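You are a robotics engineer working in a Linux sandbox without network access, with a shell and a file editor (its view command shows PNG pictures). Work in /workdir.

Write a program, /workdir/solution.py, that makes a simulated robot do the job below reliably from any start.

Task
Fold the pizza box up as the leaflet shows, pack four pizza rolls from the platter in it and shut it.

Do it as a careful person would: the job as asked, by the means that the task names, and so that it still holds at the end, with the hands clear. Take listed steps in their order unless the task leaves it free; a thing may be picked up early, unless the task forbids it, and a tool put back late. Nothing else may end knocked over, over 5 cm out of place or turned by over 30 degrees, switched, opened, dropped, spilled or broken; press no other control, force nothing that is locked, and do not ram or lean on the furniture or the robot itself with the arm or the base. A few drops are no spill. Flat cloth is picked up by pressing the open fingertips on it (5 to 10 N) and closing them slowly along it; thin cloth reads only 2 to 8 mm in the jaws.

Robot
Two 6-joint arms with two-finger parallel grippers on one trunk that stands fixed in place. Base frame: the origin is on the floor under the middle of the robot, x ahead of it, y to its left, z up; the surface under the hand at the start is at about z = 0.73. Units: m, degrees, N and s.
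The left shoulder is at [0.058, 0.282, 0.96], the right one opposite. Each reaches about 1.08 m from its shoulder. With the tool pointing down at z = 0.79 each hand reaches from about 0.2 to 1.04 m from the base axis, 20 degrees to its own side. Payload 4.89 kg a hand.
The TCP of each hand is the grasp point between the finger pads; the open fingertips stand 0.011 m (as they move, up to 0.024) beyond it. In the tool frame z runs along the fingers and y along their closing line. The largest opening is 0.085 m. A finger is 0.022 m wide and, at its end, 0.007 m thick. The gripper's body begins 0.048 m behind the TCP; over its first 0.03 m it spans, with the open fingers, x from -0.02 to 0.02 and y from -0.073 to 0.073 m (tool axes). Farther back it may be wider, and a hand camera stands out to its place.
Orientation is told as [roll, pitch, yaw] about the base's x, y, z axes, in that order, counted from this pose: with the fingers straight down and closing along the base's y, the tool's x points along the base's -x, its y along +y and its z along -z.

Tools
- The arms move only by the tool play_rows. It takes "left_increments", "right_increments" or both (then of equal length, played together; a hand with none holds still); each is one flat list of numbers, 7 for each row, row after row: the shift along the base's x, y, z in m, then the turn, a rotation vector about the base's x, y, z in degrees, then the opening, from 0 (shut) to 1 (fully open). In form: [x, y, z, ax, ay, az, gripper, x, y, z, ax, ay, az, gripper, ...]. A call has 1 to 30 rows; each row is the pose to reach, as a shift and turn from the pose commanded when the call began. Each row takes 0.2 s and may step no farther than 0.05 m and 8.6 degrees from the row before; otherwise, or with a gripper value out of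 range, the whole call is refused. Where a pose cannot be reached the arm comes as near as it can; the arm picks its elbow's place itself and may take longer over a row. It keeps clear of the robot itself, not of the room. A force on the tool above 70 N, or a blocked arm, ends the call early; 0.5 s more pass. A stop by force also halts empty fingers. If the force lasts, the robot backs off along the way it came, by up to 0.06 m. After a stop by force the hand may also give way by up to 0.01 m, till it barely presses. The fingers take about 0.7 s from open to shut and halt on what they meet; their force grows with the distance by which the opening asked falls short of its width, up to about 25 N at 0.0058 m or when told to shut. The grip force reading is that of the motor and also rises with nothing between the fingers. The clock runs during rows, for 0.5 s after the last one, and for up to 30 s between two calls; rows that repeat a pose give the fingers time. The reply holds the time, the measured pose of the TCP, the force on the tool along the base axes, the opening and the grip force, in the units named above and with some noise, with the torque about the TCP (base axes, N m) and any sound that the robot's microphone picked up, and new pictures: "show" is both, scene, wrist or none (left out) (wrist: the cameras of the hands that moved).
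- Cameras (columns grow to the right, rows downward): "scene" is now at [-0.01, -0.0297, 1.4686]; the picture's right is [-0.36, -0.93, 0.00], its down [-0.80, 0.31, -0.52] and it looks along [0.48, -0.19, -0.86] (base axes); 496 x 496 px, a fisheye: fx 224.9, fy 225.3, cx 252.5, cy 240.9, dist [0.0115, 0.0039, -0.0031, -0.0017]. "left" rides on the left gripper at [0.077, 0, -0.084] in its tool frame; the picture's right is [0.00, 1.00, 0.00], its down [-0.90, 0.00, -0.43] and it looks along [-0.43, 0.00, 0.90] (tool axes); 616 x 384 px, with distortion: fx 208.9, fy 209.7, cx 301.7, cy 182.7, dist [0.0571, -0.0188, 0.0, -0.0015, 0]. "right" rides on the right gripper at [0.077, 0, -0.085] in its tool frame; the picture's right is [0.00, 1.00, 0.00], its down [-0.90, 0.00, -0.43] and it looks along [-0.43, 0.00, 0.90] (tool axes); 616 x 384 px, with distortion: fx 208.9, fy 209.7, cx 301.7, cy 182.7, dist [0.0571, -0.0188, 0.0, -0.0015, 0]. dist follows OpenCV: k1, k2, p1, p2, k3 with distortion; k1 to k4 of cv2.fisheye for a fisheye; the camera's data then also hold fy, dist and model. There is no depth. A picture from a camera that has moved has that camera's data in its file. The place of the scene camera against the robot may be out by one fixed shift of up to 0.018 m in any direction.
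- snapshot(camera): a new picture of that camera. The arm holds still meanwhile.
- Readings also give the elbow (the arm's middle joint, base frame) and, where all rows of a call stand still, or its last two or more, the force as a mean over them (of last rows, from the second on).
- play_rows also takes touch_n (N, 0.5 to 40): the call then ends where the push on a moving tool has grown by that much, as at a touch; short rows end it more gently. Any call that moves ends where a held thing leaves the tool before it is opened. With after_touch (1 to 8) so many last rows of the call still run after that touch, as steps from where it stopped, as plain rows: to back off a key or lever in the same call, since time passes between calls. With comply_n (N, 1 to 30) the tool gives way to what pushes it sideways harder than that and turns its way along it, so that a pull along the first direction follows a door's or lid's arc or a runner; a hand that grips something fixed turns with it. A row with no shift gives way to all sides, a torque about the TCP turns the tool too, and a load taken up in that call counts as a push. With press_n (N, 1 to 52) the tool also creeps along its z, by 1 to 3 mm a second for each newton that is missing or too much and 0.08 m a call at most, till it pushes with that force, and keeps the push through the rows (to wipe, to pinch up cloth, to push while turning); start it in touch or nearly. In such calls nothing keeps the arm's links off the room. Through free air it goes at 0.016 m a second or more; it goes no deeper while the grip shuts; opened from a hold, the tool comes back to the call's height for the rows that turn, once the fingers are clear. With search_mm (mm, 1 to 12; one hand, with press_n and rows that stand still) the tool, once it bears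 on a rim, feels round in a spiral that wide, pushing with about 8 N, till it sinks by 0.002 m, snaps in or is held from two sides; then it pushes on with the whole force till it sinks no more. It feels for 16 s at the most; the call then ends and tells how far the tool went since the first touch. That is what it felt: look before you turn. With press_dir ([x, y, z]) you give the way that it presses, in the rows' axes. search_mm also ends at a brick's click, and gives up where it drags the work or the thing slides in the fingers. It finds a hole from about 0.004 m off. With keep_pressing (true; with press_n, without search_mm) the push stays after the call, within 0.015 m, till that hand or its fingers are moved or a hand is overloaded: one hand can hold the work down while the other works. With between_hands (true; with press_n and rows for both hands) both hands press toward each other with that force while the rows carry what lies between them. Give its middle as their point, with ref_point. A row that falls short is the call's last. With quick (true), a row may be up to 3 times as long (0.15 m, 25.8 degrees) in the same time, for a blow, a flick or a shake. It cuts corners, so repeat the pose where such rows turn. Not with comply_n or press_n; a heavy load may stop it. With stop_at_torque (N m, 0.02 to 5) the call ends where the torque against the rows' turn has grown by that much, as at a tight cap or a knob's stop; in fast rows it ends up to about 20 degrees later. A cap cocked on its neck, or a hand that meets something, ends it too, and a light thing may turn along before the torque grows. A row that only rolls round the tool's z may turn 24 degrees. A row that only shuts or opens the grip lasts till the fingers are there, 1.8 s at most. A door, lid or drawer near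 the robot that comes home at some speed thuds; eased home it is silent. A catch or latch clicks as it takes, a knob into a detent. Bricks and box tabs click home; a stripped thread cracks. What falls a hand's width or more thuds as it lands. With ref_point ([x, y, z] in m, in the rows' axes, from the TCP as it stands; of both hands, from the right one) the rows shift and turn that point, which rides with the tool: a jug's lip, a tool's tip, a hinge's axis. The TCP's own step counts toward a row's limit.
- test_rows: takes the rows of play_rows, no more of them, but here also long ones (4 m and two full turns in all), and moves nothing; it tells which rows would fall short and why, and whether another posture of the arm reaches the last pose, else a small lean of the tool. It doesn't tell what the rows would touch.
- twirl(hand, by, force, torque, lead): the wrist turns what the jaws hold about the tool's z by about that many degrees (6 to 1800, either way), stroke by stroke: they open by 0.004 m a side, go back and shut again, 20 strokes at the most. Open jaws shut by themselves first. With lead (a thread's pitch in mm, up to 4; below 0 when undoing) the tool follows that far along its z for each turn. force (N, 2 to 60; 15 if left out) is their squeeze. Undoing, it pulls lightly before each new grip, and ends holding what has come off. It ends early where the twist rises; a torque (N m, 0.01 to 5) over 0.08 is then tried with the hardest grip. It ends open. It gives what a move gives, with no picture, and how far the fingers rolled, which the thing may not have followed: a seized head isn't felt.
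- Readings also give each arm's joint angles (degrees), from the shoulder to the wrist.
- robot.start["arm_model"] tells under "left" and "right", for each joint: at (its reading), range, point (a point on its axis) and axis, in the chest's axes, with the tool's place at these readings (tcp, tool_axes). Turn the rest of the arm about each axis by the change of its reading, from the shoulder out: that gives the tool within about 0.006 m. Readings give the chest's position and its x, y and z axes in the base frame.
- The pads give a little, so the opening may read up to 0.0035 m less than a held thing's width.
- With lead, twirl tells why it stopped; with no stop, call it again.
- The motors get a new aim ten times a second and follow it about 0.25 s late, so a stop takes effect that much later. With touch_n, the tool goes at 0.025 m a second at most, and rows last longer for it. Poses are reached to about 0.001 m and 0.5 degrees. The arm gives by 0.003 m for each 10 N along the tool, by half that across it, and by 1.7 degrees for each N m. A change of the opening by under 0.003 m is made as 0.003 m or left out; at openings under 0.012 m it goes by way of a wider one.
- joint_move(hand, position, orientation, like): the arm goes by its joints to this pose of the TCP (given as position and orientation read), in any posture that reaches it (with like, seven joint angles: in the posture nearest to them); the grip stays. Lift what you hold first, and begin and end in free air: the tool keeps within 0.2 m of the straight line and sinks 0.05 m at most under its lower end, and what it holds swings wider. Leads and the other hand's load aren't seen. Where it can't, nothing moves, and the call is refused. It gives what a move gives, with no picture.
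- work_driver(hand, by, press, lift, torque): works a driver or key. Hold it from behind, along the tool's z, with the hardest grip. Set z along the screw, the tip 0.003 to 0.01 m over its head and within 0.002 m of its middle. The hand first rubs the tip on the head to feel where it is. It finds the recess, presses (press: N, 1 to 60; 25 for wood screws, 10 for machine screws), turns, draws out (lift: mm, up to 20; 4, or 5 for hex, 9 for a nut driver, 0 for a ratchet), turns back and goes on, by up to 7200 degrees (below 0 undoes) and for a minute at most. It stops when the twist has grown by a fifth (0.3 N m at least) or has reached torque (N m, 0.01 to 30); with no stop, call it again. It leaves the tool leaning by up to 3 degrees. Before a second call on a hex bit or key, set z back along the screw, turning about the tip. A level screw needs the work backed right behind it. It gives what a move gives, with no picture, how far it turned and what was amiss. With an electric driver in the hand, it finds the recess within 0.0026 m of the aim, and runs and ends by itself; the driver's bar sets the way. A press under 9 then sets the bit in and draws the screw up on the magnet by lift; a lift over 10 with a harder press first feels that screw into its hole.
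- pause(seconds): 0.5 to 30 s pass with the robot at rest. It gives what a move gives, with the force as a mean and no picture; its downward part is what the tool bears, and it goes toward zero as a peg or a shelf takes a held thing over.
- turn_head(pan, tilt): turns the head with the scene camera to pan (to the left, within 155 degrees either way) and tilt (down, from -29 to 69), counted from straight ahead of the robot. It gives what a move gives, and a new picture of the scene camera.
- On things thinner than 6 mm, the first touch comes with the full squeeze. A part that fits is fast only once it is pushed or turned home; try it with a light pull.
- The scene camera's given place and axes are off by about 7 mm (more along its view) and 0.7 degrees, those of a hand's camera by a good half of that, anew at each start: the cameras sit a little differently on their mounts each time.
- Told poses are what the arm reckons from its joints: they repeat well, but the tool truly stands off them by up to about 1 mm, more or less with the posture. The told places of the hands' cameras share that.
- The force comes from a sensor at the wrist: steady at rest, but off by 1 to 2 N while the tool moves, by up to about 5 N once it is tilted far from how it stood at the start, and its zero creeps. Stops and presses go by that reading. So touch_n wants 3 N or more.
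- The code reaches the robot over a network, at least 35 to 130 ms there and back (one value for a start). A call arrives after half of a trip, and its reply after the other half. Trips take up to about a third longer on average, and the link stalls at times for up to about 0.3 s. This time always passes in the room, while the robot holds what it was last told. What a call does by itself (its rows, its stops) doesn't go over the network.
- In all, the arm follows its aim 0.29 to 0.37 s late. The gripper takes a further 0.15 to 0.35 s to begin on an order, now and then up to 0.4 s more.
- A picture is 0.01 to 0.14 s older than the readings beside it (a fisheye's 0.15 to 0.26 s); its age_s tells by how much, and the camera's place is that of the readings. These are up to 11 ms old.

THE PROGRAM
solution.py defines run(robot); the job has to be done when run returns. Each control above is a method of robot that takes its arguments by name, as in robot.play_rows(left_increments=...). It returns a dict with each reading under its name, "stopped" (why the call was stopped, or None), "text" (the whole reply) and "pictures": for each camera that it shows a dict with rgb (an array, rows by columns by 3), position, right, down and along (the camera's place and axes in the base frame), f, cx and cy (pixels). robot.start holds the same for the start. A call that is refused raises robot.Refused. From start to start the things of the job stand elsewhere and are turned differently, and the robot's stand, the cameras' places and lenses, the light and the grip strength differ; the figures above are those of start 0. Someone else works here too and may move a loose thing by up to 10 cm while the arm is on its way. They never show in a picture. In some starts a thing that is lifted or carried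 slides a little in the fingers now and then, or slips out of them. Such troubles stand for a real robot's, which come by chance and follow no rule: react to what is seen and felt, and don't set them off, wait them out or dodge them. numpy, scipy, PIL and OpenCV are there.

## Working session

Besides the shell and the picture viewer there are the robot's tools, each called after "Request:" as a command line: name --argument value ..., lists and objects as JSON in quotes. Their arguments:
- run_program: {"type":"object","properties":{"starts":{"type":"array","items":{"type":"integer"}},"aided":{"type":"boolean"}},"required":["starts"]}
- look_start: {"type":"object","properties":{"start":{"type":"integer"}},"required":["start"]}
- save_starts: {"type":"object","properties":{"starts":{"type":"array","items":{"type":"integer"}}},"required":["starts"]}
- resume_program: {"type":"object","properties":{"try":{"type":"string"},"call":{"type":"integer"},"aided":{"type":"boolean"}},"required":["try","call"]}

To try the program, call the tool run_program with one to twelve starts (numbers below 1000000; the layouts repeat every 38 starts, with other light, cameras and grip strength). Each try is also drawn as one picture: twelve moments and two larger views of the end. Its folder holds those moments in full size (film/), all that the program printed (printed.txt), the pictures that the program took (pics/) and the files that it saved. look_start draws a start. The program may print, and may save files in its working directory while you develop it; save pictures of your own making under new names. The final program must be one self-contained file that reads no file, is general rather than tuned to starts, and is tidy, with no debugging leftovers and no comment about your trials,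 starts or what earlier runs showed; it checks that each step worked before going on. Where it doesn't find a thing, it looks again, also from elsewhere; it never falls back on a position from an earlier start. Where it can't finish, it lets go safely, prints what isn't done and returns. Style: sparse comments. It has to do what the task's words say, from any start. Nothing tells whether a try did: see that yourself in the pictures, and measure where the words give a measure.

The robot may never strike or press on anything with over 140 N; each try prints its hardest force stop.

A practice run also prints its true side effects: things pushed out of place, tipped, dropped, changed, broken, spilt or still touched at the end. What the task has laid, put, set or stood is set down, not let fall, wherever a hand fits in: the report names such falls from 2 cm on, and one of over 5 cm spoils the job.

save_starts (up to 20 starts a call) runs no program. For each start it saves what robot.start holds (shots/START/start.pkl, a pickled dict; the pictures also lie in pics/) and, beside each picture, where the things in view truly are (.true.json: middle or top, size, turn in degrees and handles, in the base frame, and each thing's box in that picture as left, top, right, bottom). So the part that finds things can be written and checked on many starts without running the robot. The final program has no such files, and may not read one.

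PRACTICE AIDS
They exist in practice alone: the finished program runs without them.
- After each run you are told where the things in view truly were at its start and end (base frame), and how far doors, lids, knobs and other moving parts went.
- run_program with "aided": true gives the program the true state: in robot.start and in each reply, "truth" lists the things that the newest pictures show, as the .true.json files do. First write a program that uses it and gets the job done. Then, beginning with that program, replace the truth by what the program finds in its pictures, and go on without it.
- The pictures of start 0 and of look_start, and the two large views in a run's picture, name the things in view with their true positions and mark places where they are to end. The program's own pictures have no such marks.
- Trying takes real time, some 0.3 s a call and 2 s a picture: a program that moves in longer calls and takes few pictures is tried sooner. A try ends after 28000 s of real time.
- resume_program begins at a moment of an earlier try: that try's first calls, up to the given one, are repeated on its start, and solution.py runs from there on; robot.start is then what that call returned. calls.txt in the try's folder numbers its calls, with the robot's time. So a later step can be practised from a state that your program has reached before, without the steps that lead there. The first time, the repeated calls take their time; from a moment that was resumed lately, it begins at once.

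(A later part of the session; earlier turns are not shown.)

```bash
cd /workdir && cat src/e_bench.py src/f_setup.py
```

```text
# ---------------------------------------------------------------- working on the box

HOVER, ABOVE_LID, ABOVE_LEAFLET = 0.12, 0.27, 0.31
FINGER_HALF = 0.011
HOLD_FORCE, SIDE_STIFFNESS = 40, 2400
END = {LEFT: -1, RIGHT: 1}
OTHER = {LEFT: RIGHT, RIGHT: LEFT}


def fingertip(box, point, axes, gap, pad=0 * X, edge=0 * X):
    """The pose that puts the fingertips at a box-frame point; pad picks a finger and edge a corner, by direction."""
    spot = [FINGER_HALF * np.sign(axes[:, 0] @ edge), gap / 2 * np.sign(axes[:, 1] @ pad), finger_length(gap)]
    return Pose(place(box.pose, point - axes @ spot), turn(Z, box.pose[2]) @ axes, gap)


class Crease:
    """Poses of a hand whose jaws close across a crease that lies on the table."""

    def __init__(self, box, camera, outward, point):
        self.box, self.camera, self.outward, self.origin = box, camera, outward, np.array([*point, 0.0])

    def pose(self, lean, out, up, gap=0.05, pad=1):
        axes = tool(self.camera, self.outward[:2], lean)
        return fingertip(self.box, self.origin + out * self.outward + up * Z, axes, gap, pad * self.outward)

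    def abreast(self, y):
        """The same crease, worked on as near to this y as it runs."""
        return Crease(self.box, self.camera, self.outward, (self.origin[0], y if self.outward[0] else self.origin[1]))

    def behind(self, angle, radius, lean):
        """The tip of the outer pad against the outer face of a panel that stands at this angle."""
        half = CARD / 2
        return self.pose(lean, radius * cos(angle) + half * sin(angle), half + radius * sin(angle) - half * cos(angle))


class Bench:
    """The hands, the cameras and what is known of the box."""

    def __init__(self, robot):
        self.robot, self.hands = robot, Hands(robot)
        self.cameras = {name: Camera(name, robot.start['pictures'][name]) for name in ('scene', *HANDS)}
        self.box = self.ground = self.holder = None
        self.unsure, self.tolerance, self.attempt = set(), 5.0, 0

    def view(self, name):
        return View(self.cameras[name], self.robot.snapshot(camera=name)['pictures'][name])

    def look(self, views=None, leeway=0.04):
        """Find the box afresh, and the panels that are being worked on; returns how far it has moved."""
        box = track(views or [self.view(hand) for hand in HANDS], self.box, self.unsure, self.tolerance, self.ground)
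        if box is None:
            raise Setback('the box is not seen clearly')
        moved, self.box = box.distance(self.box.pose), box
        if moved > leeway:
            raise Setback('the box has moved')
        return moved

    def look_again(self):
        """Find the box from high above, from other places if need be."""
        for middle, apart, height in ((0.05, 0.13, ABOVE_LID), (0.0, 0.12, 0.19), (0.03, 0.2, ABOVE_LEAFLET)):
            height = max(height, self.clearance())
            goals = {hand: self.lookout(hand, middle + END[hand] * apart, height).opened(0.015) for hand in HANDS}
            with contextlib.suppress(Setback):
                self.hands.travel({hand: self.hands.within_reach(hand, goals[hand]) for hand in HANDS}, height)
                return self.look(leeway=np.inf)
        raise Setback('the box is not found')

    def angle(self, name):
        return self.box.angles[name]

    def expect(self, angles):
        self.box = self.box.changed(angles)
        self.unsure |= set(angles) - {'top', 'inner', 'lid'}

    def lookout(self, hand, y=None, height=HOVER):
        """A pose over the hand's own end of the box, from which its camera sees along the box."""
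        y = END[hand] * 0.11 if y is None else y
        return fingertip(self.box, (0, y, height), tool(CAMERA_SIDE[hand], (0, END[hand]), 10), 0.05)

    def clearance(self):
        """A height at which the fingertips pass over all of the box."""
        return max(HOVER, 0.03 + self.box.corners()[:, 2].max())

    def travel(self, goals):
        self.hands.travel(goals, self.clearance())

    def hold(self, hand, y, worker_y=None, worker=True, lean=20):
        """Press the box on the table with one hand, which keeps pressing while the other works."""
        if self.holder == (hand, y):
            return
        self.let_go()

        def pose(height):
            return fingertip(self.box, (0, y, height), tool(CAMERA_SIDE[hand], (0, END[hand]), lean), 0.04)

        worker_y = y - END[hand] * 0.17 if worker_y is None else worker_y
        for _ in range(3):
            aside = {OTHER[hand]: self.lookout(OTHER[hand], worker_y, self.clearance())} if worker else {}
            self.travel({hand: pose(0.09), **aside})
            if self.look() < 0.01:
                break
        self.hands.move({hand: [pose(0.06), pose(0.0115)]}, STEADY)
        self.holder = hand, y
        if y > HALF_Y:
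            # the creased back wall tips the base up a little while the lid is held flat
            self.box = self.box.changed({'back': 0, 'lid': 0})
            self.expect({'base': 5})
        self.press(0 * X)
        if self.hands.force(hand)[2] < 0.5 * HOLD_FORCE or worker and self.look() > 0.012:
            raise Setback('the box is not held down')

    def press(self, shift):
        hand = self.holder[0]
        self.hands.move({hand: [self.hands.aim[hand].shifted(shift)]}, rest=2,
                        press_n=HOLD_FORCE, press_dir=[0, 0, -1], keep_pressing=True)

    def brace(self, outward):
        """Load the holding hand against a push that is to come, which the table alone would not bear."""
        excess = (self.hands.force(self.holder[0]) + 6.5 * outward) * [1, 1, 0]
        self.press(np.clip(excess / SIDE_STIFFNESS, -0.007, 0.007))

    def let_go(self):
        if self.holder:
            hand, self.holder = self.holder[0], None
            self.hands.sync(hand)
            self.hands.move({hand: [self.hands.aim[hand].shifted(0.04 * Z)]}, STEADY, rest=1)
            self.hands.sync(hand)
            if self.angle('base'):
                self.box = self.box.changed({'base': 0, 'back': 5})
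                self.unsure.discard('base')

    def prise(self, hand, crease, length, push=13.5, top=50, follow=0.5, ease=0.0):
        """Lift a flat panel: press a pad against its cut edge, swing it up and let it spring back."""
        hands, beside = self.hands, length + 0.007
        outward = turn(Z, self.box.pose[2]) @ crease.outward
        self.travel({hand: crease.pose(4, beside, 0.065)})
        self.brace(outward)
        hands.move({hand: [crease.pose(4, beside, 0.007)]}, STEADY, rest=1)
        idle = hands.force(hand)
        probe = crease.pose(4, beside, -0.0025)
        hands.move({hand: [probe]}, SLOW, rest=1)
        floor = 0.0
        if hands.force(hand)[2] - idle[2] > 2:
            floor = hands.measured(hand).position[2] - probe.position[2] - 0.0021
        if floor > 0.0025:
            raise Setback('a finger landed on the card instead of beside it')
        radius, low = length - 0.006, floor - 0.0012
        hands.move({hand: [crease.pose(4, beside, low), crease.pose(4, radius, low)]}, 0.003, rest=1)
        felt = (hands.force(hand) - idle) @ outward
        if felt < 3:
            raise Setback('the finger missed the edge of the card')
        radius -= np.clip((push + self.attempt - felt) / 1700, -0.002, 0.005)
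        angles = np.arange(0, top + 1, 5)
        swing = [crease.pose(4 + follow * a, r * cos(a), np.interp(a, [0, 15], [low, floor]) + (r + 0.002) * sin(a))
                 for a, r in zip(angles, radius + np.interp(angles, [10, 30], [0, ease]))]
        hands.move({hand: swing[:1] * 2 + swing}, STEADY, rest=1)
        lifted = (hands.force(hand) - idle) @ outward > 3
        hands.move({hand: [crease.pose(4 + follow * top, length + 0.008, 0.75 * length * sin(top) + 0.006)]}, STEADY)
        if not lifted:
            raise Setback('the card slipped off the finger')

    def bend(self, hand, crease, length, start, end, dwell, least_lean=5):
        """Get the outer finger under a raised panel, carry it round and keep it there while the crease sets."""
        angles = np.linspace(max(20, start - 15), end, 14)
        leans = np.clip(90 - angles, least_lean, 33)
        out, up = length * cos(start) + 0.007, np.clip(length * sin(start) - 0.012, 0.0055, 0.028)
        if self.hands.aim[hand].tip()[2] > TABLE + 0.09:
            self.travel({hand: crease.pose(leans[0], out, 0.07)})
        path = [crease.pose(leans[0], out, up)] + [crease.behind(a, length - 0.014, k) for a, k in zip(angles, leans)]
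        self.hands.move({hand: path}, STEADY, rest=1)
        self.hands.wait(dwell)

    def fold(self, hand, name, crease, length, end, dwell, also=()):
        """Fold a panel well past its place, so that it stays up when it springs back."""
        start = self.angle(name)
        self.unsure.add(name)
        if start < 9:
            # nearly in line with the holding hand, or the push would turn the box
            self.prise(hand, crease.abreast(self.holder[1] + 0.035), length)
            start = 13
        self.expect({name: 0.55 * end, **dict(also)})
        self.bend(hand, crease, length, start, end, dwell)
        out = length * cos(0.42 * end) + 0.006
        back = [crease.behind(a, length - 0.014, 5) for a in np.linspace(end, 0.5 * end, 5)]
        self.hands.move({hand: back + [crease.pose(5, out, 0.036), crease.pose(5, out, 0.08)]}, 0.03)
        self.inspect(hand, crease.origin[1] + 0.03)

    def inspect(self, hand, y):
        self.travel({hand: self.lookout(hand, y)})
        self.look()

    def withdraw(self):
        """Open both hands and take them clear above the box, the one that holds it last."""
        hands = self.hands
        for hand in sorted(HANDS, key=lambda hand: bool(self.holder) and hand == self.holder[0]):
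            with contextlib.suppress(Setback, self.robot.Refused):
                if self.holder and hand == self.holder[0]:
                    self.let_go()
                hands.sync(hand)
                if hands.aim[hand].gap < 0.06:
                    hands.grip(hand, min(OPEN, max(0.04, hands.measured(hand).gap + 0.012)))
                if hands.aim[hand].tip()[2] < TABLE + ABOVE_LID:
                    hands.back_off(hand, 0.08)


# ---------------------------------------------------------------- finding and placing the blank

FRONT_CORNER = (0.103, -0.149), (0.1357, -0.1163)
BACK_CORNER = (0.1357, 0.1141), (0.103, 0.1468)
WING_SHOULDER = (0.111, 0.17), (0.125, 0.235)


def find_blank(bench):
    """Search the table for the flat blank, with the hands and the head moved if it is not seen at first."""
    hands, pictures = bench.hands, bench.robot.start['pictures']
    for ahead, aside, pan in ((0.5, 0.2, 0), (0.65, 0.15, -25), (0.55, 0.35, 25), (None, None, None)):
        views = {name: View(bench.cameras[name], picture) for name, picture in pictures.items()}
        close = [views[hand] for hand in HANDS]
        box = fit(close, search(views.values(), Box((0.64, 0.02, 0)), 0.44, 176))
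        found, seen = agreement(close, box, tolerance=3)
        if found > max(50, 0.55 * seen):
            bench.box = box
            return
        if ahead:
            goals = {hand: Pose((ahead, -END[hand] * aside, TABLE + 0.36), tool(180), OPEN) for hand in HANDS}
            hands.travel(goals, ABOVE_LEAFLET)
            bench.robot.turn_head(pan=pan, tilt=55)
            pictures = {name: bench.view(name).picture for name in bench.cameras}
    raise Setback('the blank is not found')


def survey(bench):
    """Map the table, the platter and the leaflet from high above the blank."""
    goals = {}
    for hand, y in ((LEFT, -0.2), (RIGHT, 0.2)):
        pose = fingertip(bench.box, (0.03, y, ABOVE_LEAFLET), tool(0), OPEN)
        offset = (pose.position - bench.hands.arms[hand].base) * [1, 1, 0]
        distance = np.linalg.norm(offset)
        goals[hand] = pose.shifted(offset * (np.clip(distance, 0.42, 0.8) / distance - 1))
    bench.hands.travel(goals, ABOVE_LEAFLET)
    views = [bench.view(name) for name in bench.cameras]
    box = track(views[1:], bench.box, (), 4)
    if box is None:
        find_blank(bench)
        raise Setback('the blank was lost from sight')
    bench.box = box
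    bench.ground = Ground(views, box)


def astride(pose, sx, points, play, height):
    """The fingertips beside the blank on one of its sides, with the edges of the pads at two points of its outline."""
    a, b = np.array(points)
    outward = unit((b - a)[::-1] * (1, -1))
    x, y = (a + b) / 2 + outward * (FINGER_HALF + play)
    axes = tool(sx * np.degrees(np.arctan2(outward[1], outward[0])))
    return fingertip(Box(pose), (sx * x, y, height), axes, np.linalg.norm(b - a))


def slide_blank(bench, goal):
    """Slide the flat blank toward a pose, caged between two opposite corners."""
    hands, ground = bench.hands, bench.ground

    def cage(hold, way, height=-0.0007, play=0.013):
        return {hand: [astride(pose, *hold[hand], play, height) for pose in way] for hand in HANDS}

    def feasible(hold, way):
        """How many poses of the way the hands can follow, and the room they have."""
        margins = np.min([[hands.arms[hand].margin(pose.position, pose.axes) for pose in path]
                          for height in (0, 0.1) for hand, path in cage(hold, way, height).items()], 0)
        fingers = np.array([[pose.position + grid([-0.011, 0.011], [-1, 1], [0]) * (1, pose.gap / 2 + 0.008, 0)
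                             @ pose.axes.T for pose in path] for path in cage(hold, way).values()])
        platter, leaflet = (ground.at(field, fingers).min((0, 2)) for field in (ground.platter, ground.leaflet))
        clear = (margins > -0.003) & (platter > 0.012 + 0.005 * bench.attempt)
        return np.cumprod(clear).sum(), np.min([margins, platter, leaflet])

    way = np.linspace(bench.box.pose, goal, 16)
    hold = max(({LEFT: (sx, FRONT_CORNER), RIGHT: (-sx, BACK_CORNER)} for sx in (1, -1)),
               key=lambda hold: feasible(hold, way))
    if feasible(hold, way)[0] < 3:
        # no hand gets at a front corner, so draw the blank back by its wings first
        hold = {LEFT: (1, WING_SHOULDER), RIGHT: (-1, WING_SHOULDER)}
        way = np.linspace(way[0], [*place(way[0], 0.045 * Y)[:2], way[0, 2]], 4)
    count = feasible(hold, way)[0]
    if count < 3 or not ground.lets_pass(bench.box, way[count - 1]):
        raise Setback('there is no room to slide the blank')
    hands.travel({hand: path[0] for hand, path in cage(hold, way[:1], 0.1).items()}, HOVER)
    if bench.look(leeway=np.inf) > 0.015:
        return
    way = np.linspace(bench.box.pose, way[count - 1], 10)
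    hands.move(cage(hold, way[:1], 0.035), 0.03)
    for height in (0.006, -0.0007):
        hands.move(cage(hold, way[:1], height), SLOW, rest=2)
        if any(hands.force(hand)[2] > 5 and hands.measured(hand).tip()[2] > TABLE + 0.0018 for hand in HANDS):
            raise Setback('a finger did not come down beside the blank')
    bench.box = Box(way[-1])
    hands.move(cage(hold, way, play=0.0012), STEADY, rest=1)
    hands.move(cage(hold, way[-1:], 0.1), 0.03, rest=1)
    bench.look(leeway=np.inf)


def slide_by_side(bench, goal, sides):
    """Slide the box to a pose by one of its standing sides."""
    hands = bench.hands

    def astraddle(hand, sx, pose, gap, height=0.028):
        return fingertip(Box(pose), (sx * HALF_X, END[hand] * 0.01, height), tool(CAMERA_SIDE[hand]), gap)

    def margin(choice):
        poses = [astraddle(*choice, pose, 0, 0.09) for pose in np.linspace(bench.box.pose, goal, 5)]
        return min(hands.arms[choice[0]].margin(pose.position, pose.axes) for pose in poses)

    def aside(pose):
        above = fingertip(Box(pose), (0, -END[hand] * 0.17, bench.clearance()), tool(-CAMERA_SIDE[hand]), 0.05)
        return hands.within_reach(OTHER[hand], above)

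    lid_up = bench.angle('back') > 25
    hand, sx = max(itertools.product([LEFT] if lid_up else HANDS, sides), key=margin)
    bench.travel({hand: astraddle(hand, sx, bench.box.pose, 0.034, 0.09), OTHER[hand]: aside(bench.box.pose)})
    if bench.look(leeway=np.inf) > 0.012:
        return
    way = np.linspace(bench.box.pose, goal, 8)
    hands.move({hand: [astraddle(hand, sx, way[0], 0.034, height) for height in (0.08, 0.028)]}, STEADY)
    hands.move({hand: [astraddle(hand, sx, way[0], 0)]}, rest=5)
    if hands.measured(hand).gap < 0.0015:
        raise Setback('the side is not between the fingers')
    bench.box = Box(goal, bench.box.angles)
    hands.move({hand: [astraddle(hand, sx, pose, 0) for pose in way], OTHER[hand]: [*map(aside, way)]}, STEADY, rest=1)
    hands.move({hand: [astraddle(hand, sx, goal, 0.034)]}, rest=3)
    hands.move({hand: [astraddle(hand, sx, goal, 0.034, HOVER)]}, 0.03, rest=1)
    bench.look(leeway=np.inf)


def slide_to_workplace(bench, stage):
    """Bring the box to where both hands reach all that the stage needs."""
    for _ in range(5):
        sides = [sx for sx in (-1, 1) if bench.angle(('side', sx)) > 72 and bench.angle('lid') < 50]
        flat = max(bench.box.angles.values()) < 9
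        goal = choose_workplace(bench.box, stage, bench.ground, bench.hands.arms) if flat or sides else None
        if goal is None:
            return
        bench.let_go()
        if flat:
            slide_blank(bench, goal)
        else:
            slide_by_side(bench, goal, sides)
    raise Setback('the box does not come to a place within reach')


def calibrate(bench):
    """Learn how the hand cameras sit on their mounts from several views of the flat blank."""
    views, box = [], bench.box
    for camera, height, left_y, right_y in ((0, 0.16, -0.08, 0.2), (0, 0.05, -0.1, 0.25),
                                            (90, 0.13, -0.1, 0.22), (90, 0.05, -0.04, 0.12)):
        bench.hands.travel({hand: fingertip(box, (0, y, height), tool(END[hand] * camera), OPEN)
                            for hand, y in ((LEFT, left_y), (RIGHT, right_y))}, 0.05)
        views += [bench.view(hand) for hand in HANDS]
    mounts = [bench.cameras[hand].mount for hand in HANDS]
    box = fit(views, box, reaches=(14, 10, 6, 4, 2.5, 2, 2), mounts=mounts)
    if any(found < 0.6 * seen for found, seen in (agreement([view], box) for view in views)):
        for mount in mounts:
            mount[:] = 0
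        raise Setback('the views of the blank do not agree')
    bench.box, bench.tolerance = box, 2.0


def set_up(bench):
    if bench.box is None:
        find_blank(bench)
    survey(bench)
    slide_to_workplace(bench, FOLDING)
    calibrate(bench)
```

```bash
cd /workdir && cat src/g_fold.py src/h_pack.py
```

```text
# ---------------------------------------------------------------- folding

def raise_side(bench, sx):
    name = 'side', sx
    bench.hold(LEFT, -0.035, lean=24)
    ears = {('ear', sx, sy): -12 for sy in (-1, 1)}
    bench.fold(RIGHT, name, Crease(bench.box, 90, sx * X, (sx * HALF_X, 0.045)), WALL, 160, 7, ears)
    if bench.angle(name) < 72:
        raise Setback('a side does not stay up')


def fold_ear(bench, sx, sy):
    """Sweep the ear round with the inner finger, then squeeze it against its side."""
    hand, name = LEFT if sy < 0 else RIGHT, ('ear', sx, sy)
    bench.hold(OTHER[hand], -sy * 0.035)
    hands, box = bench.hands, bench.box

    def pose(inward, along, gap=0.07, height=0.022):
        axes = turn(Y, sx * np.interp(inward, [-0.03, 0.02], [-9, 0])) @ tool(CAMERA_SIDE[hand], (0, sy), 5)
        return fingertip(box, (sx * (HALF_X - inward), sy * (EAR_Y - along), height), axes, gap, -sx * X, -sy * Y)

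    radius, squeezed = 0.04, 152
    sweep_in = [pose(radius * sin(a) - 0.004 - FINGER_HALF * cos(a), -radius * cos(a) - 0.0015 * sin(a))
                for a in range(0, 91, 15)] + [pose(radius * sin(a), -radius * cos(a) - 0.0015) for a in (105, 120, 130)]
    inward = 0.036 * np.tan(np.radians(180 - squeezed)) + 0.0015 / cos(180 - squeezed)
    bench.travel({hand: pose(-0.034, -0.03, height=0.075)})
    hands.move({hand: [pose(-0.034, -0.03)] + sweep_in}, STEADY)
    bench.expect({name: 87})
    hands.move({hand: [pose(inward + 0.004, 0.033, 0.05), pose(inward, 0.036, inward + 0.0025)]}, STEADY, rest=4)
    hands.wait(4)
    hands.move({hand: [pose(inward, -0.012, inward + 0.0025)]}, STEADY)
    hands.move({hand: [pose(inward, -0.012, 0.05, 0.07)]})
    bench.inspect(hand, sy * 0.075)
    if bench.angle(name) < 72:
        raise Setback('an ear does not stay in')


def raise_front(bench):
    """Bend the inner wall up, take it by its faces and draw the front wall upright with it."""
    bench.hold(RIGHT, 0.035)
    if bench.angle('front') > 25:
        return
    hands, length = bench.hands, 0.055
    upper = Crease(bench.box, 0, -Y, (0, -0.1445))
    start = bench.angle('top') + bench.angle('inner') + bench.angle('front')
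    bench.unsure.add('front')
    if start < 9:
        # a light push makes the lower of the two creases give, which the tabs need to reach their slots
        bench.prise(LEFT, upper, length, push=12.5, top=60, follow=0.25, ease=0.0025)
        start = 15
    bench.expect({'front': 0, 'top': 83, 'inner': 6})
    bench.bend(LEFT, upper, length, start, 160, 2, least_lean=15)
    back = [upper.behind(a, 0.04, max(0, 15 * (a - 90) / 70)) for a in np.linspace(160, 70, 8)]
    hands.move({LEFT: back + [upper.pose(0, 0, 0.035, 0.03, 0), upper.pose(0, 0, 0.035, 0, 0)]}, STEADY, rest=5)
    if hands.measured(LEFT).gap < 0.0015:
        raise Setback('the inner wall is not between the fingers')
    lower = Crease(bench.box, 0, -Y, (0, -HALF_Y))

    def carry(angle, gap=0.0):
        lean = -min(15, angle / 3)
        return lower.pose(lean, 0.053 * cos(angle) + 0.0335 * sin(lean),
                          0.0015 + 0.053 * sin(angle) + 0.0335 * cos(lean), gap, 0)

    bench.expect({'front': 47, 'top': 46, 'inner': 4})
    hands.move({LEFT: [carry(a) for a in range(5, 91, 5)]}, STEADY, rest=1)
    hands.wait(2)
    hands.move({LEFT: [carry(a) for a in (82, 74, 67, 60)] + [carry(60, OPEN)] * 4}, STEADY, rest=1)
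    hands.move({LEFT: [carry(60, OPEN).shifted(0.06 * Z)]}, 0.03, rest=1)
    bench.look()
    if bench.angle('front') < 25:
        raise Setback('the front wall does not stay up')


def roll_over(bench):
    """Roll the inner wall down over the ears and squeeze it until its tabs click into the slots."""
    bench.hold(RIGHT, 0.035)
    hands, wall = bench.hands, Crease(bench.box, 0, -Y, (0, -HALF_Y))

    def arc(angle, back=0.0):
        """The outer fingertip behind the front wall and the inner one on the inner wall."""
        low = np.interp(angle, [40, 90, 120, 150], [0.04, 0.033, 0.022, 0.0075])
        radius = np.interp(angle, [100, 150], [0.038, 0.051])
        across, rise = 0.0045 + radius * sin(angle), 0.053 + radius * cos(angle) - low
        return wall.pose(np.degrees(np.arctan2(rise, across)), 0.0025 + back, low, np.hypot(across, rise))

    def squeeze(height, gap, lean=0):
        return wall.pose(lean, max(gap, 0.0098) / -2 + 0.0015, height, gap, 0)

    bench.unsure.add('front')
    if bench.angle('front') < 80:
        hands.travel({LEFT: arc(40, 0.085).shifted(0.04 * Z)}, 0.14)
        hands.move({LEFT: [arc(40, 0.085)] + [arc(a) for a in range(40, 151, 5)]}, STEADY, rest=2)
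    else:
        hands.travel({LEFT: wall.pose(0, -0.01, 0.09, 0.05, 0)}, HOVER)
        hands.move({LEFT: [wall.pose(0, -0.01, 0.0085, 0.05, 0)]}, STEADY)
    bench.box = bench.box.changed(LATCHED)
    for height, gap, lean in ((0.0085, 0.025, 0), (0.0095, 0.019, 0), (0.01, 0.014, 2)):
        hands.move({LEFT: [squeeze(height, gap, lean)]}, STEADY, rest=3)
    # the tabs scrape over the base, and rocking the jaws keeps them going
    for lift in (0, 0.002, 0.004, 0.006):
        for height, lean in ((0.0105, 4), (0.012, 8), (0.014, 11)):
            hands.move({LEFT: [squeeze(height + lift, 0, lean)]}, STEADY, rest=4)
            if hands.measured(LEFT).gap < 0.0105 + 0.024 * sin(lean):
                break
        hands.move({LEFT: [squeeze(0.0095, 0)]}, STEADY, rest=3)
        squeezed = hands.measured(LEFT).gap < 0.0108
        if squeezed:
            break
    hands.grip(LEFT, 0.05)
    clicked = 'click' in hands.reading['text']
    hands.move({LEFT: [wall.pose(0, 0, HOVER, 0.05, 0)]}, 0.03, rest=1)
    bench.look()
    if not (bench.box.latched() and (clicked or squeezed)):
        raise Setback('the tabs are not in their slots')


LID_REACH = WALL + LID_LENGTH


def raise_back(bench):
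    """Take the lid by its flap, stand the back wall up, and lay the lid down again for its own creases."""
    bench.hold(LEFT, 0.18)
    hands, box = bench.hands, bench.box
    crease = Crease(box, 0, Y, (0, LID_END))
    start = bench.angle('flap')
    bench.unsure.add('flap')
    if start < 9:
        bench.prise(RIGHT, crease, FLAP)
        start = 13
    bench.expect({'flap': 50})
    bench.bend(RIGHT, crease, FLAP, start, 100, 0.5)

    def carry(angle, gap=0.0):
        lean = angle / 5
        hinge = np.array([0, HALF_Y + LID_REACH * cos(angle), CARD / 2 + LID_REACH * sin(angle)])
        return fingertip(box, hinge + 0.022 * np.array([0, -sin(lean), cos(lean)]), tool(0, (0, -1), lean), gap)

    hands.move({RIGHT: [carry(0, 0.025), carry(0)]}, STEADY, rest=5)
    if hands.measured(RIGHT).gap < 0.0015:
        raise Setback('the flap is not between the fingers')
    bench.expect({'flap': 90})
    bench.hold(LEFT, -0.03, worker=False)
    bench.expect({'back': 4})
    hands.move({RIGHT: [carry(a) for a in range(4, 97, 4)]}, 0.02, rest=2)
    hands.move({RIGHT: [carry(a) for a in range(92, -1, -4)]}, 0.02, rest=2)
    bench.expect({'flap': 86})
    bench.unsure.discard('back')
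    bench.hold(LEFT, 0.18, worker=False)
    hands.move({RIGHT: [carry(0, 0.07)] * 4 + [carry(0, 0.07).shifted(0.1 * Z)]}, 0.03, rest=1)
    bench.expect({'flap': 50})
    bench.look()


def crease_flap(bench):
    bench.hold(LEFT, 0.18)
    bench.fold(RIGHT, 'flap', Crease(bench.box, 0, Y, (0, LID_END)), FLAP, 182, 8)
    if bench.angle('flap') < 80:
        raise Setback('the flap does not stay up')


def crease_wing(bench, sx):
    name = 'wing', sx
    bench.hold(LEFT, 0.18)
    bench.fold(RIGHT, name, Crease(bench.box, 90, sx * X, (sx * LID_X, 0.245)), WING, 120, 4)
    if bench.angle(name) < 40:
        raise Setback('a wing does not stay up')


def raise_lid(bench):
    """Push the lid up and over the base, so that its crease gives and it stays up."""
    bench.hold(LEFT, -0.04, worker_y=0.28)
    hands, wall = bench.hands, Crease(bench.box, 0, Y, (0, HALF_Y))
    start = bench.angle('back') + bench.angle('lid') * LID_LENGTH / LID_REACH

    def under(angle, radius=LID_REACH):
        return wall.pose(35, radius * cos(angle) - 0.015 * sin(35), CARD / 2 + radius * sin(angle) - 0.015 * cos(35), OPEN)

    def rising(angles, radius):
        return [wall.pose(35, radius * cos(a), radius * sin(a), OPEN) for a in angles]

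    def closing(angles):
        return [wall.pose(np.interp(a, [60, 85], [58, 35]), -0.152 * cos(a), WALL + 0.0017 + 0.152 * sin(a),
                          np.interp(a, [55, 70], [0.04, OPEN])) for a in angles]

    bench.travel({RIGHT: under(start, 0.24).shifted(0.07 * Z)})
    hands.move({RIGHT: [under(start, 0.24)] + [under(a) for a in np.arange(start, 61, 4)]}, STEADY)
    bench.expect({'back': 41, 'lid': 18})
    hands.move({RIGHT: rising(range(60, 91, 5), 0.205) + closing(range(85, 49, -5))}, 0.02, rest=1)
    hands.wait(3)
    hands.move({RIGHT: closing(range(55, 91, 5)) + rising(range(85, 44, -5), 0.215)}, 0.03, rest=1)
    hands.move({RIGHT: [wall.pose(35, 0.2, 0.25, OPEN)]}, 0.03, rest=1)
    bench.look()
    if bench.angle('back') + bench.angle('lid') < 35:
        raise Setback('the lid does not stay up')
    bench.let_go()


# ---------------------------------------------------------------- packing

SPOTS = [(sx * 0.033, sy * 0.033 + 0.003) for sy in (1, -1) for sx in (-1, 1)]
AROUND_ROLL, ON_ROLL, OFF_ROLL = 0.072, 0.0478, 0.061
GRIP_HEIGHT = 0.008
MOST_TILT_IN_BOX = 20


def find_rolls(view, middle, ground, reach=0.24):
    """Centres of the rolls round a place: the discs that have a roll's colour at foot and top, and sauce."""
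    cell = 0.002
    steps = span(reach, cell)
    cells = (middle[:2] + grid(steps, steps)).reshape(len(steps), len(steps), 2)
    likeness, heights = like_a_roll(view.rgb, view.level), (ROLL_FOOT + 0.004, ROLL_FOOT + ROLL_HEIGHT - 0.003)
    foot, top = (np.nan_to_num(view.sample(view.project(np.insert(cells, 2, TABLE + height, 2)), likeness))
                 for height in heights)
    radius = np.hypot(*np.meshgrid(span(0.034, cell), span(0.034, cell)))
    disc, ring = radius < ROLL_RADIUS, (radius >= ROLL_RADIUS) & (radius < 0.034)
    kernel = disc / disc.sum() - ring / ring.sum()
    scores = cv2.filter2D(np.minimum(foot, top), -1, kernel, borderType=cv2.BORDER_CONSTANT)
    scores, rolls = cv2.GaussianBlur(scores, (0, 0), 1) * (ground.at(ground.table, cells) > 0), []
    while scores.max() > 0.3:
        centre = cells[np.unravel_index(scores.argmax(), scores.shape)]
        distance = np.linalg.norm(cells - centre, axis=2)
        scores[distance < 1.6 * ROLL_RADIUS] = 0
        if np.mean(top[distance < 0.7 * ROLL_RADIUS] > 0.9) > 0.4:
            rolls.append(centre)
    return np.reshape(rolls, (-1, 2))


def reach_for(bench, centre, others=(), above=0.0):
    """The pose that takes a roll with the least tilt and with room for the fingers, and that tilt."""
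    arm, aim = bench.hands.arms[LEFT], bench.hands.aim[LEFT]
    cameras, tilts, sooner = grid(np.arange(0, 360, 4), np.arange(-24, 57, 2), [0, 0.004, 0.008, 0.012]).T
    axes = tool(cameras) @ turn(Y, tilts)
    along, slant = axes[..., 2], np.abs(sin(tilts))[:, None]
    tips = (np.array([*centre, TABLE + GRIP_HEIGHT]) + (FINGER_HALF + 0.001) * slant * Z
            + (0.006 - sooner[:, None]) * along * [1, 1, 0])
    positions = tips - along * (finger_length(ON_ROLL) + above)
    margin = np.minimum(arm.margin(positions, axes), arm.margin(positions - 0.08 * along, axes))
    fingers = tips[:, None, :2] + np.array([-0.04, 0.04])[:, None] * axes[:, None, :2, 1]
    room = np.abs((np.abs(in_box_frame(bench.box, fingers)) - (HALF_X, HALF_Y)).max(-1)).min(1)
    for other in others:
        room = np.minimum(room, np.linalg.norm(fingers - other, axis=-1).min(1) - ROLL_RADIUS)
    room = np.minimum(room, bench.ground.at(bench.ground.leaflet, positions + axes @ [0.08, 0, -0.09]) - 0.03)
    wrist = arm.posture(positions, axes)[1]
    rolling = np.abs(wrist - arm.posture(aim.position, aim.axes)[1]) + 30 * np.maximum(0, np.abs(wrist) - 145)
    costs = (np.abs(tilts) + 2000 * sooner + 0.03 * rolling + 3000 * np.maximum(0, 0.022 - room)
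             + 600 * np.maximum(0, 0.012 - margin) + 1000 * (margin < 0))
    best = costs.argmin()
    if margin[best] < 0:
        raise Setback('a roll is out of reach')
    return Pose(positions[best], axes[best], AROUND_ROLL), abs(tilts[best])


def look_for_rolls(bench):
    """Look for rolls over the platter, then over the table round it and round the box."""
    ground, box = bench.ground, bench.box.pose[:2]
    platter = ground.corner + ground.CELL * np.array(divmod(ground.platter.argmin(), ground.SIZE))[::-1]
    for middle, distance in ((platter, 0.15), (platter, 0.28), ((platter + box) / 2, 0.28), (box, 0.3)):
        with contextlib.suppress(Setback):
            bench.hands.travel({LEFT: reach_for(bench, middle, above=distance)[0].opened(OPEN)}, HOVER)
        rolls = find_rolls(bench.view(LEFT), middle, ground, 0.1 + distance)
        if len(unpacked(bench, rolls)):
            return rolls
    raise Setback('no more rolls are found')


def free_spots(bench):
    """Look into the box; returns the empty spots and the rolls in sight."""
    for _ in range(3):
        bench.hands.travel({LEFT: bench.lookout(LEFT, 0.02, 0.14).opened(OPEN)}, HOVER)
        views = [bench.view(hand) for hand in HANDS]
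        if bench.look(views, np.inf) < 0.02:
            break
    view, rolls = views[0], find_rolls(views[0], bench.box.pose, bench.ground)
    tops = np.c_[SPOTS, np.full(4, CARD + ROLL_HEIGHT)][:, None] + grid(span(0.012, 0.004), span(0.012, 0.004), [0])
    red, _, blue = np.moveaxis(view.sample(view.project(place(bench.box.pose, tops)), view.rgb), -1, 0)
    filled = np.mean(blue < 0.6 * red, 1) > 0.6
    askew = (np.linalg.norm(in_box_frame(bench.box, unpacked(bench, rolls))[:, None] - SPOTS, axis=2) < 0.035).any(0)
    return [spot for spot, done in zip(SPOTS, filled & ~askew) if not done], rolls


def unpacked(bench, rolls):
    """Those of the rolls that are not on a spot: first any that lie askew in the box, then the nearest."""
    local = in_box_frame(bench.box, rolls)
    loose = np.linalg.norm(local[:, None] - SPOTS, axis=2).min(1) >= 0.014
    order = np.linalg.norm(rolls - bench.hands.arms[LEFT].base[:2], axis=1) - (np.abs(local).max(1) < HALF_X)
    return rolls[loose][order[loose].argsort()]


def take_roll(bench, rolls):
    """Take the next roll, where it is seen from close by; returns where it lay and the tilt of the tool."""
    hands, centre = bench.hands, unpacked(bench, rolls)[0]
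    for _ in range(4):
        others = [roll for roll in rolls if np.linalg.norm(roll - centre) > ROLL_RADIUS]
        pose, tilt = reach_for(bench, centre, others)
        hover = pose.shifted(-0.08 * pose.axes[:, 2])
        hands.travel({LEFT: hover}, 0.085)
        rolls = find_rolls(bench.view(LEFT), centre, bench.ground)
        loose = unpacked(bench, rolls)
        if not len(loose):
            return None
        seen = loose[np.linalg.norm(loose - centre, axis=1).argmin()]
        shift, centre = np.r_[seen - centre, 0], seen
        if np.linalg.norm(shift) < 0.006 and hands.arms[LEFT].margin(pose.position + shift, pose.axes) > -0.002:
            break
    else:
        return None
    pose = pose.shifted(shift)
    hands.move({LEFT: [hover.shifted(shift), pose.shifted(-0.027 * pose.axes[:, 2])]}, 0.02)
    hands.move({LEFT: [pose]}, SLOW, touch_n=4)
    short = np.linalg.norm(hands.aim[LEFT].position - pose.position)
    if 0.001 < short < 0.009:
        # a fingertip has come down on the platter's rim, and gets past it closer to the roll
        hands.grip(LEFT, OFF_ROLL)
        hands.move({LEFT: [pose.opened(OFF_ROLL)]}, SLOW, touch_n=4)
    if short < 0.009 and grip_roll(hands):
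        return centre, tilt
    hands.grip(LEFT, AROUND_ROLL)
    hands.back_off(LEFT, 0.08)
    return None


def grip_roll(hands):
    """Close lightly on a roll; tells whether the fingers come to rest with something between them."""
    hands.move({LEFT: [hands.aim[LEFT].opened(ON_ROLL)]})
    felt = []
    for _ in range(10):
        hands.wait(0.5)
        felt.append((hands.measured(LEFT).gap, hands.reading[LEFT + '_finger_force']))
        gaps, forces = np.transpose(felt[-3:])
        if len(gaps) == 3 and np.ptp(gaps) < 0.001 and forces.max() < 6:
            return forces.mean() > 0.4
    return False


def carry_roll(bench, goal, tilt):
    """Carry the roll low, though over the other rolls and the walls; tells whether nothing kept it from coming down."""
    hands = bench.hands
    start, goal = hands.aim[LEFT], goal.opened(ON_ROLL)

    def raised(pose):
        distance = np.abs(in_box_frame(bench.box, pose.tip()[:2])).max()
        height = np.interp(distance, [0.15, 0.19], [0.072, 0.045]) + ROLL_RADIUS * sin(min(tilt, MOST_TILT_IN_BOX))
        return hands.within_reach(LEFT, pose.shifted(Z * (TABLE + height - pose.tip()[2])))

    lifted = start.shifted(-0.02 * start.axes[:, 2])
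    rows = hands.rows({LEFT: [lifted, hands.halfway(LEFT, lifted, goal), goal]}, 0.03)
    hands.move({LEFT: [lifted, raised(lifted)] + [raised(row[LEFT]) for row in rows[1:]]}, 0.035, rest=1)
    if hands.measured(LEFT).gap < ON_ROLL + 0.0005 and hands.reading[LEFT + '_finger_force'] < 0.3:
        print('a roll has slipped out of the fingers')
    elif hands.move({LEFT: [goal.shifted(0.025 * Z)]}, STEADY, touch_n=6):
        hands.move({LEFT: [goal]}, SLOW, touch_n=3)
    return not hands.reading['stopped'] or hands.aim[LEFT].position[2] < goal.position[2] + 0.012


def put_roll(bench, goal, tilt):
    """Set the roll down at the goal, or back where it was if something is in the way."""
    hands = bench.hands
    for pose in (goal, hands.aim[LEFT]):
        with contextlib.suppress(Setback):
            if carry_roll(bench, pose, tilt):
                break
    hands.grip(LEFT, OFF_ROLL)
    hands.back_off(LEFT, 0.075)


def pack_rolls(bench):
    near = None
    for _ in range(12):
        spots, rolls = free_spots(bench)
        if not spots:
            return
        if not (np.abs(in_box_frame(bench.box, unpacked(bench, rolls))) < HALF_X).all(1).any():
            rolls = look_for_rolls(bench)
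        taken = take_roll(bench, rolls)
        if not taken:
            continue
        centre, tilt = taken
        if tilt > MOST_TILT_IN_BOX and near is not None and np.linalg.norm(near - centre) > 2 * ROLL_RADIUS:
            # too slanted to be set down between the walls: bring it nearer on the platter first
            put_roll(bench, bench.hands.aim[LEFT].shifted(np.r_[near - centre, 0]), 0)
            continue
        near = centre if near is None else near
        x, y = spots[0]
        height = GRIP_HEIGHT + CARD - ROLL_FOOT + 0.8 * ROLL_RADIUS * sin(tilt)
        put_roll(bench, fingertip(bench.box, (x, y, height), tool(-90 + 45 * np.sign(x * y)), ON_ROLL), tilt)
    raise Setback('the rolls are not all in the box')
```

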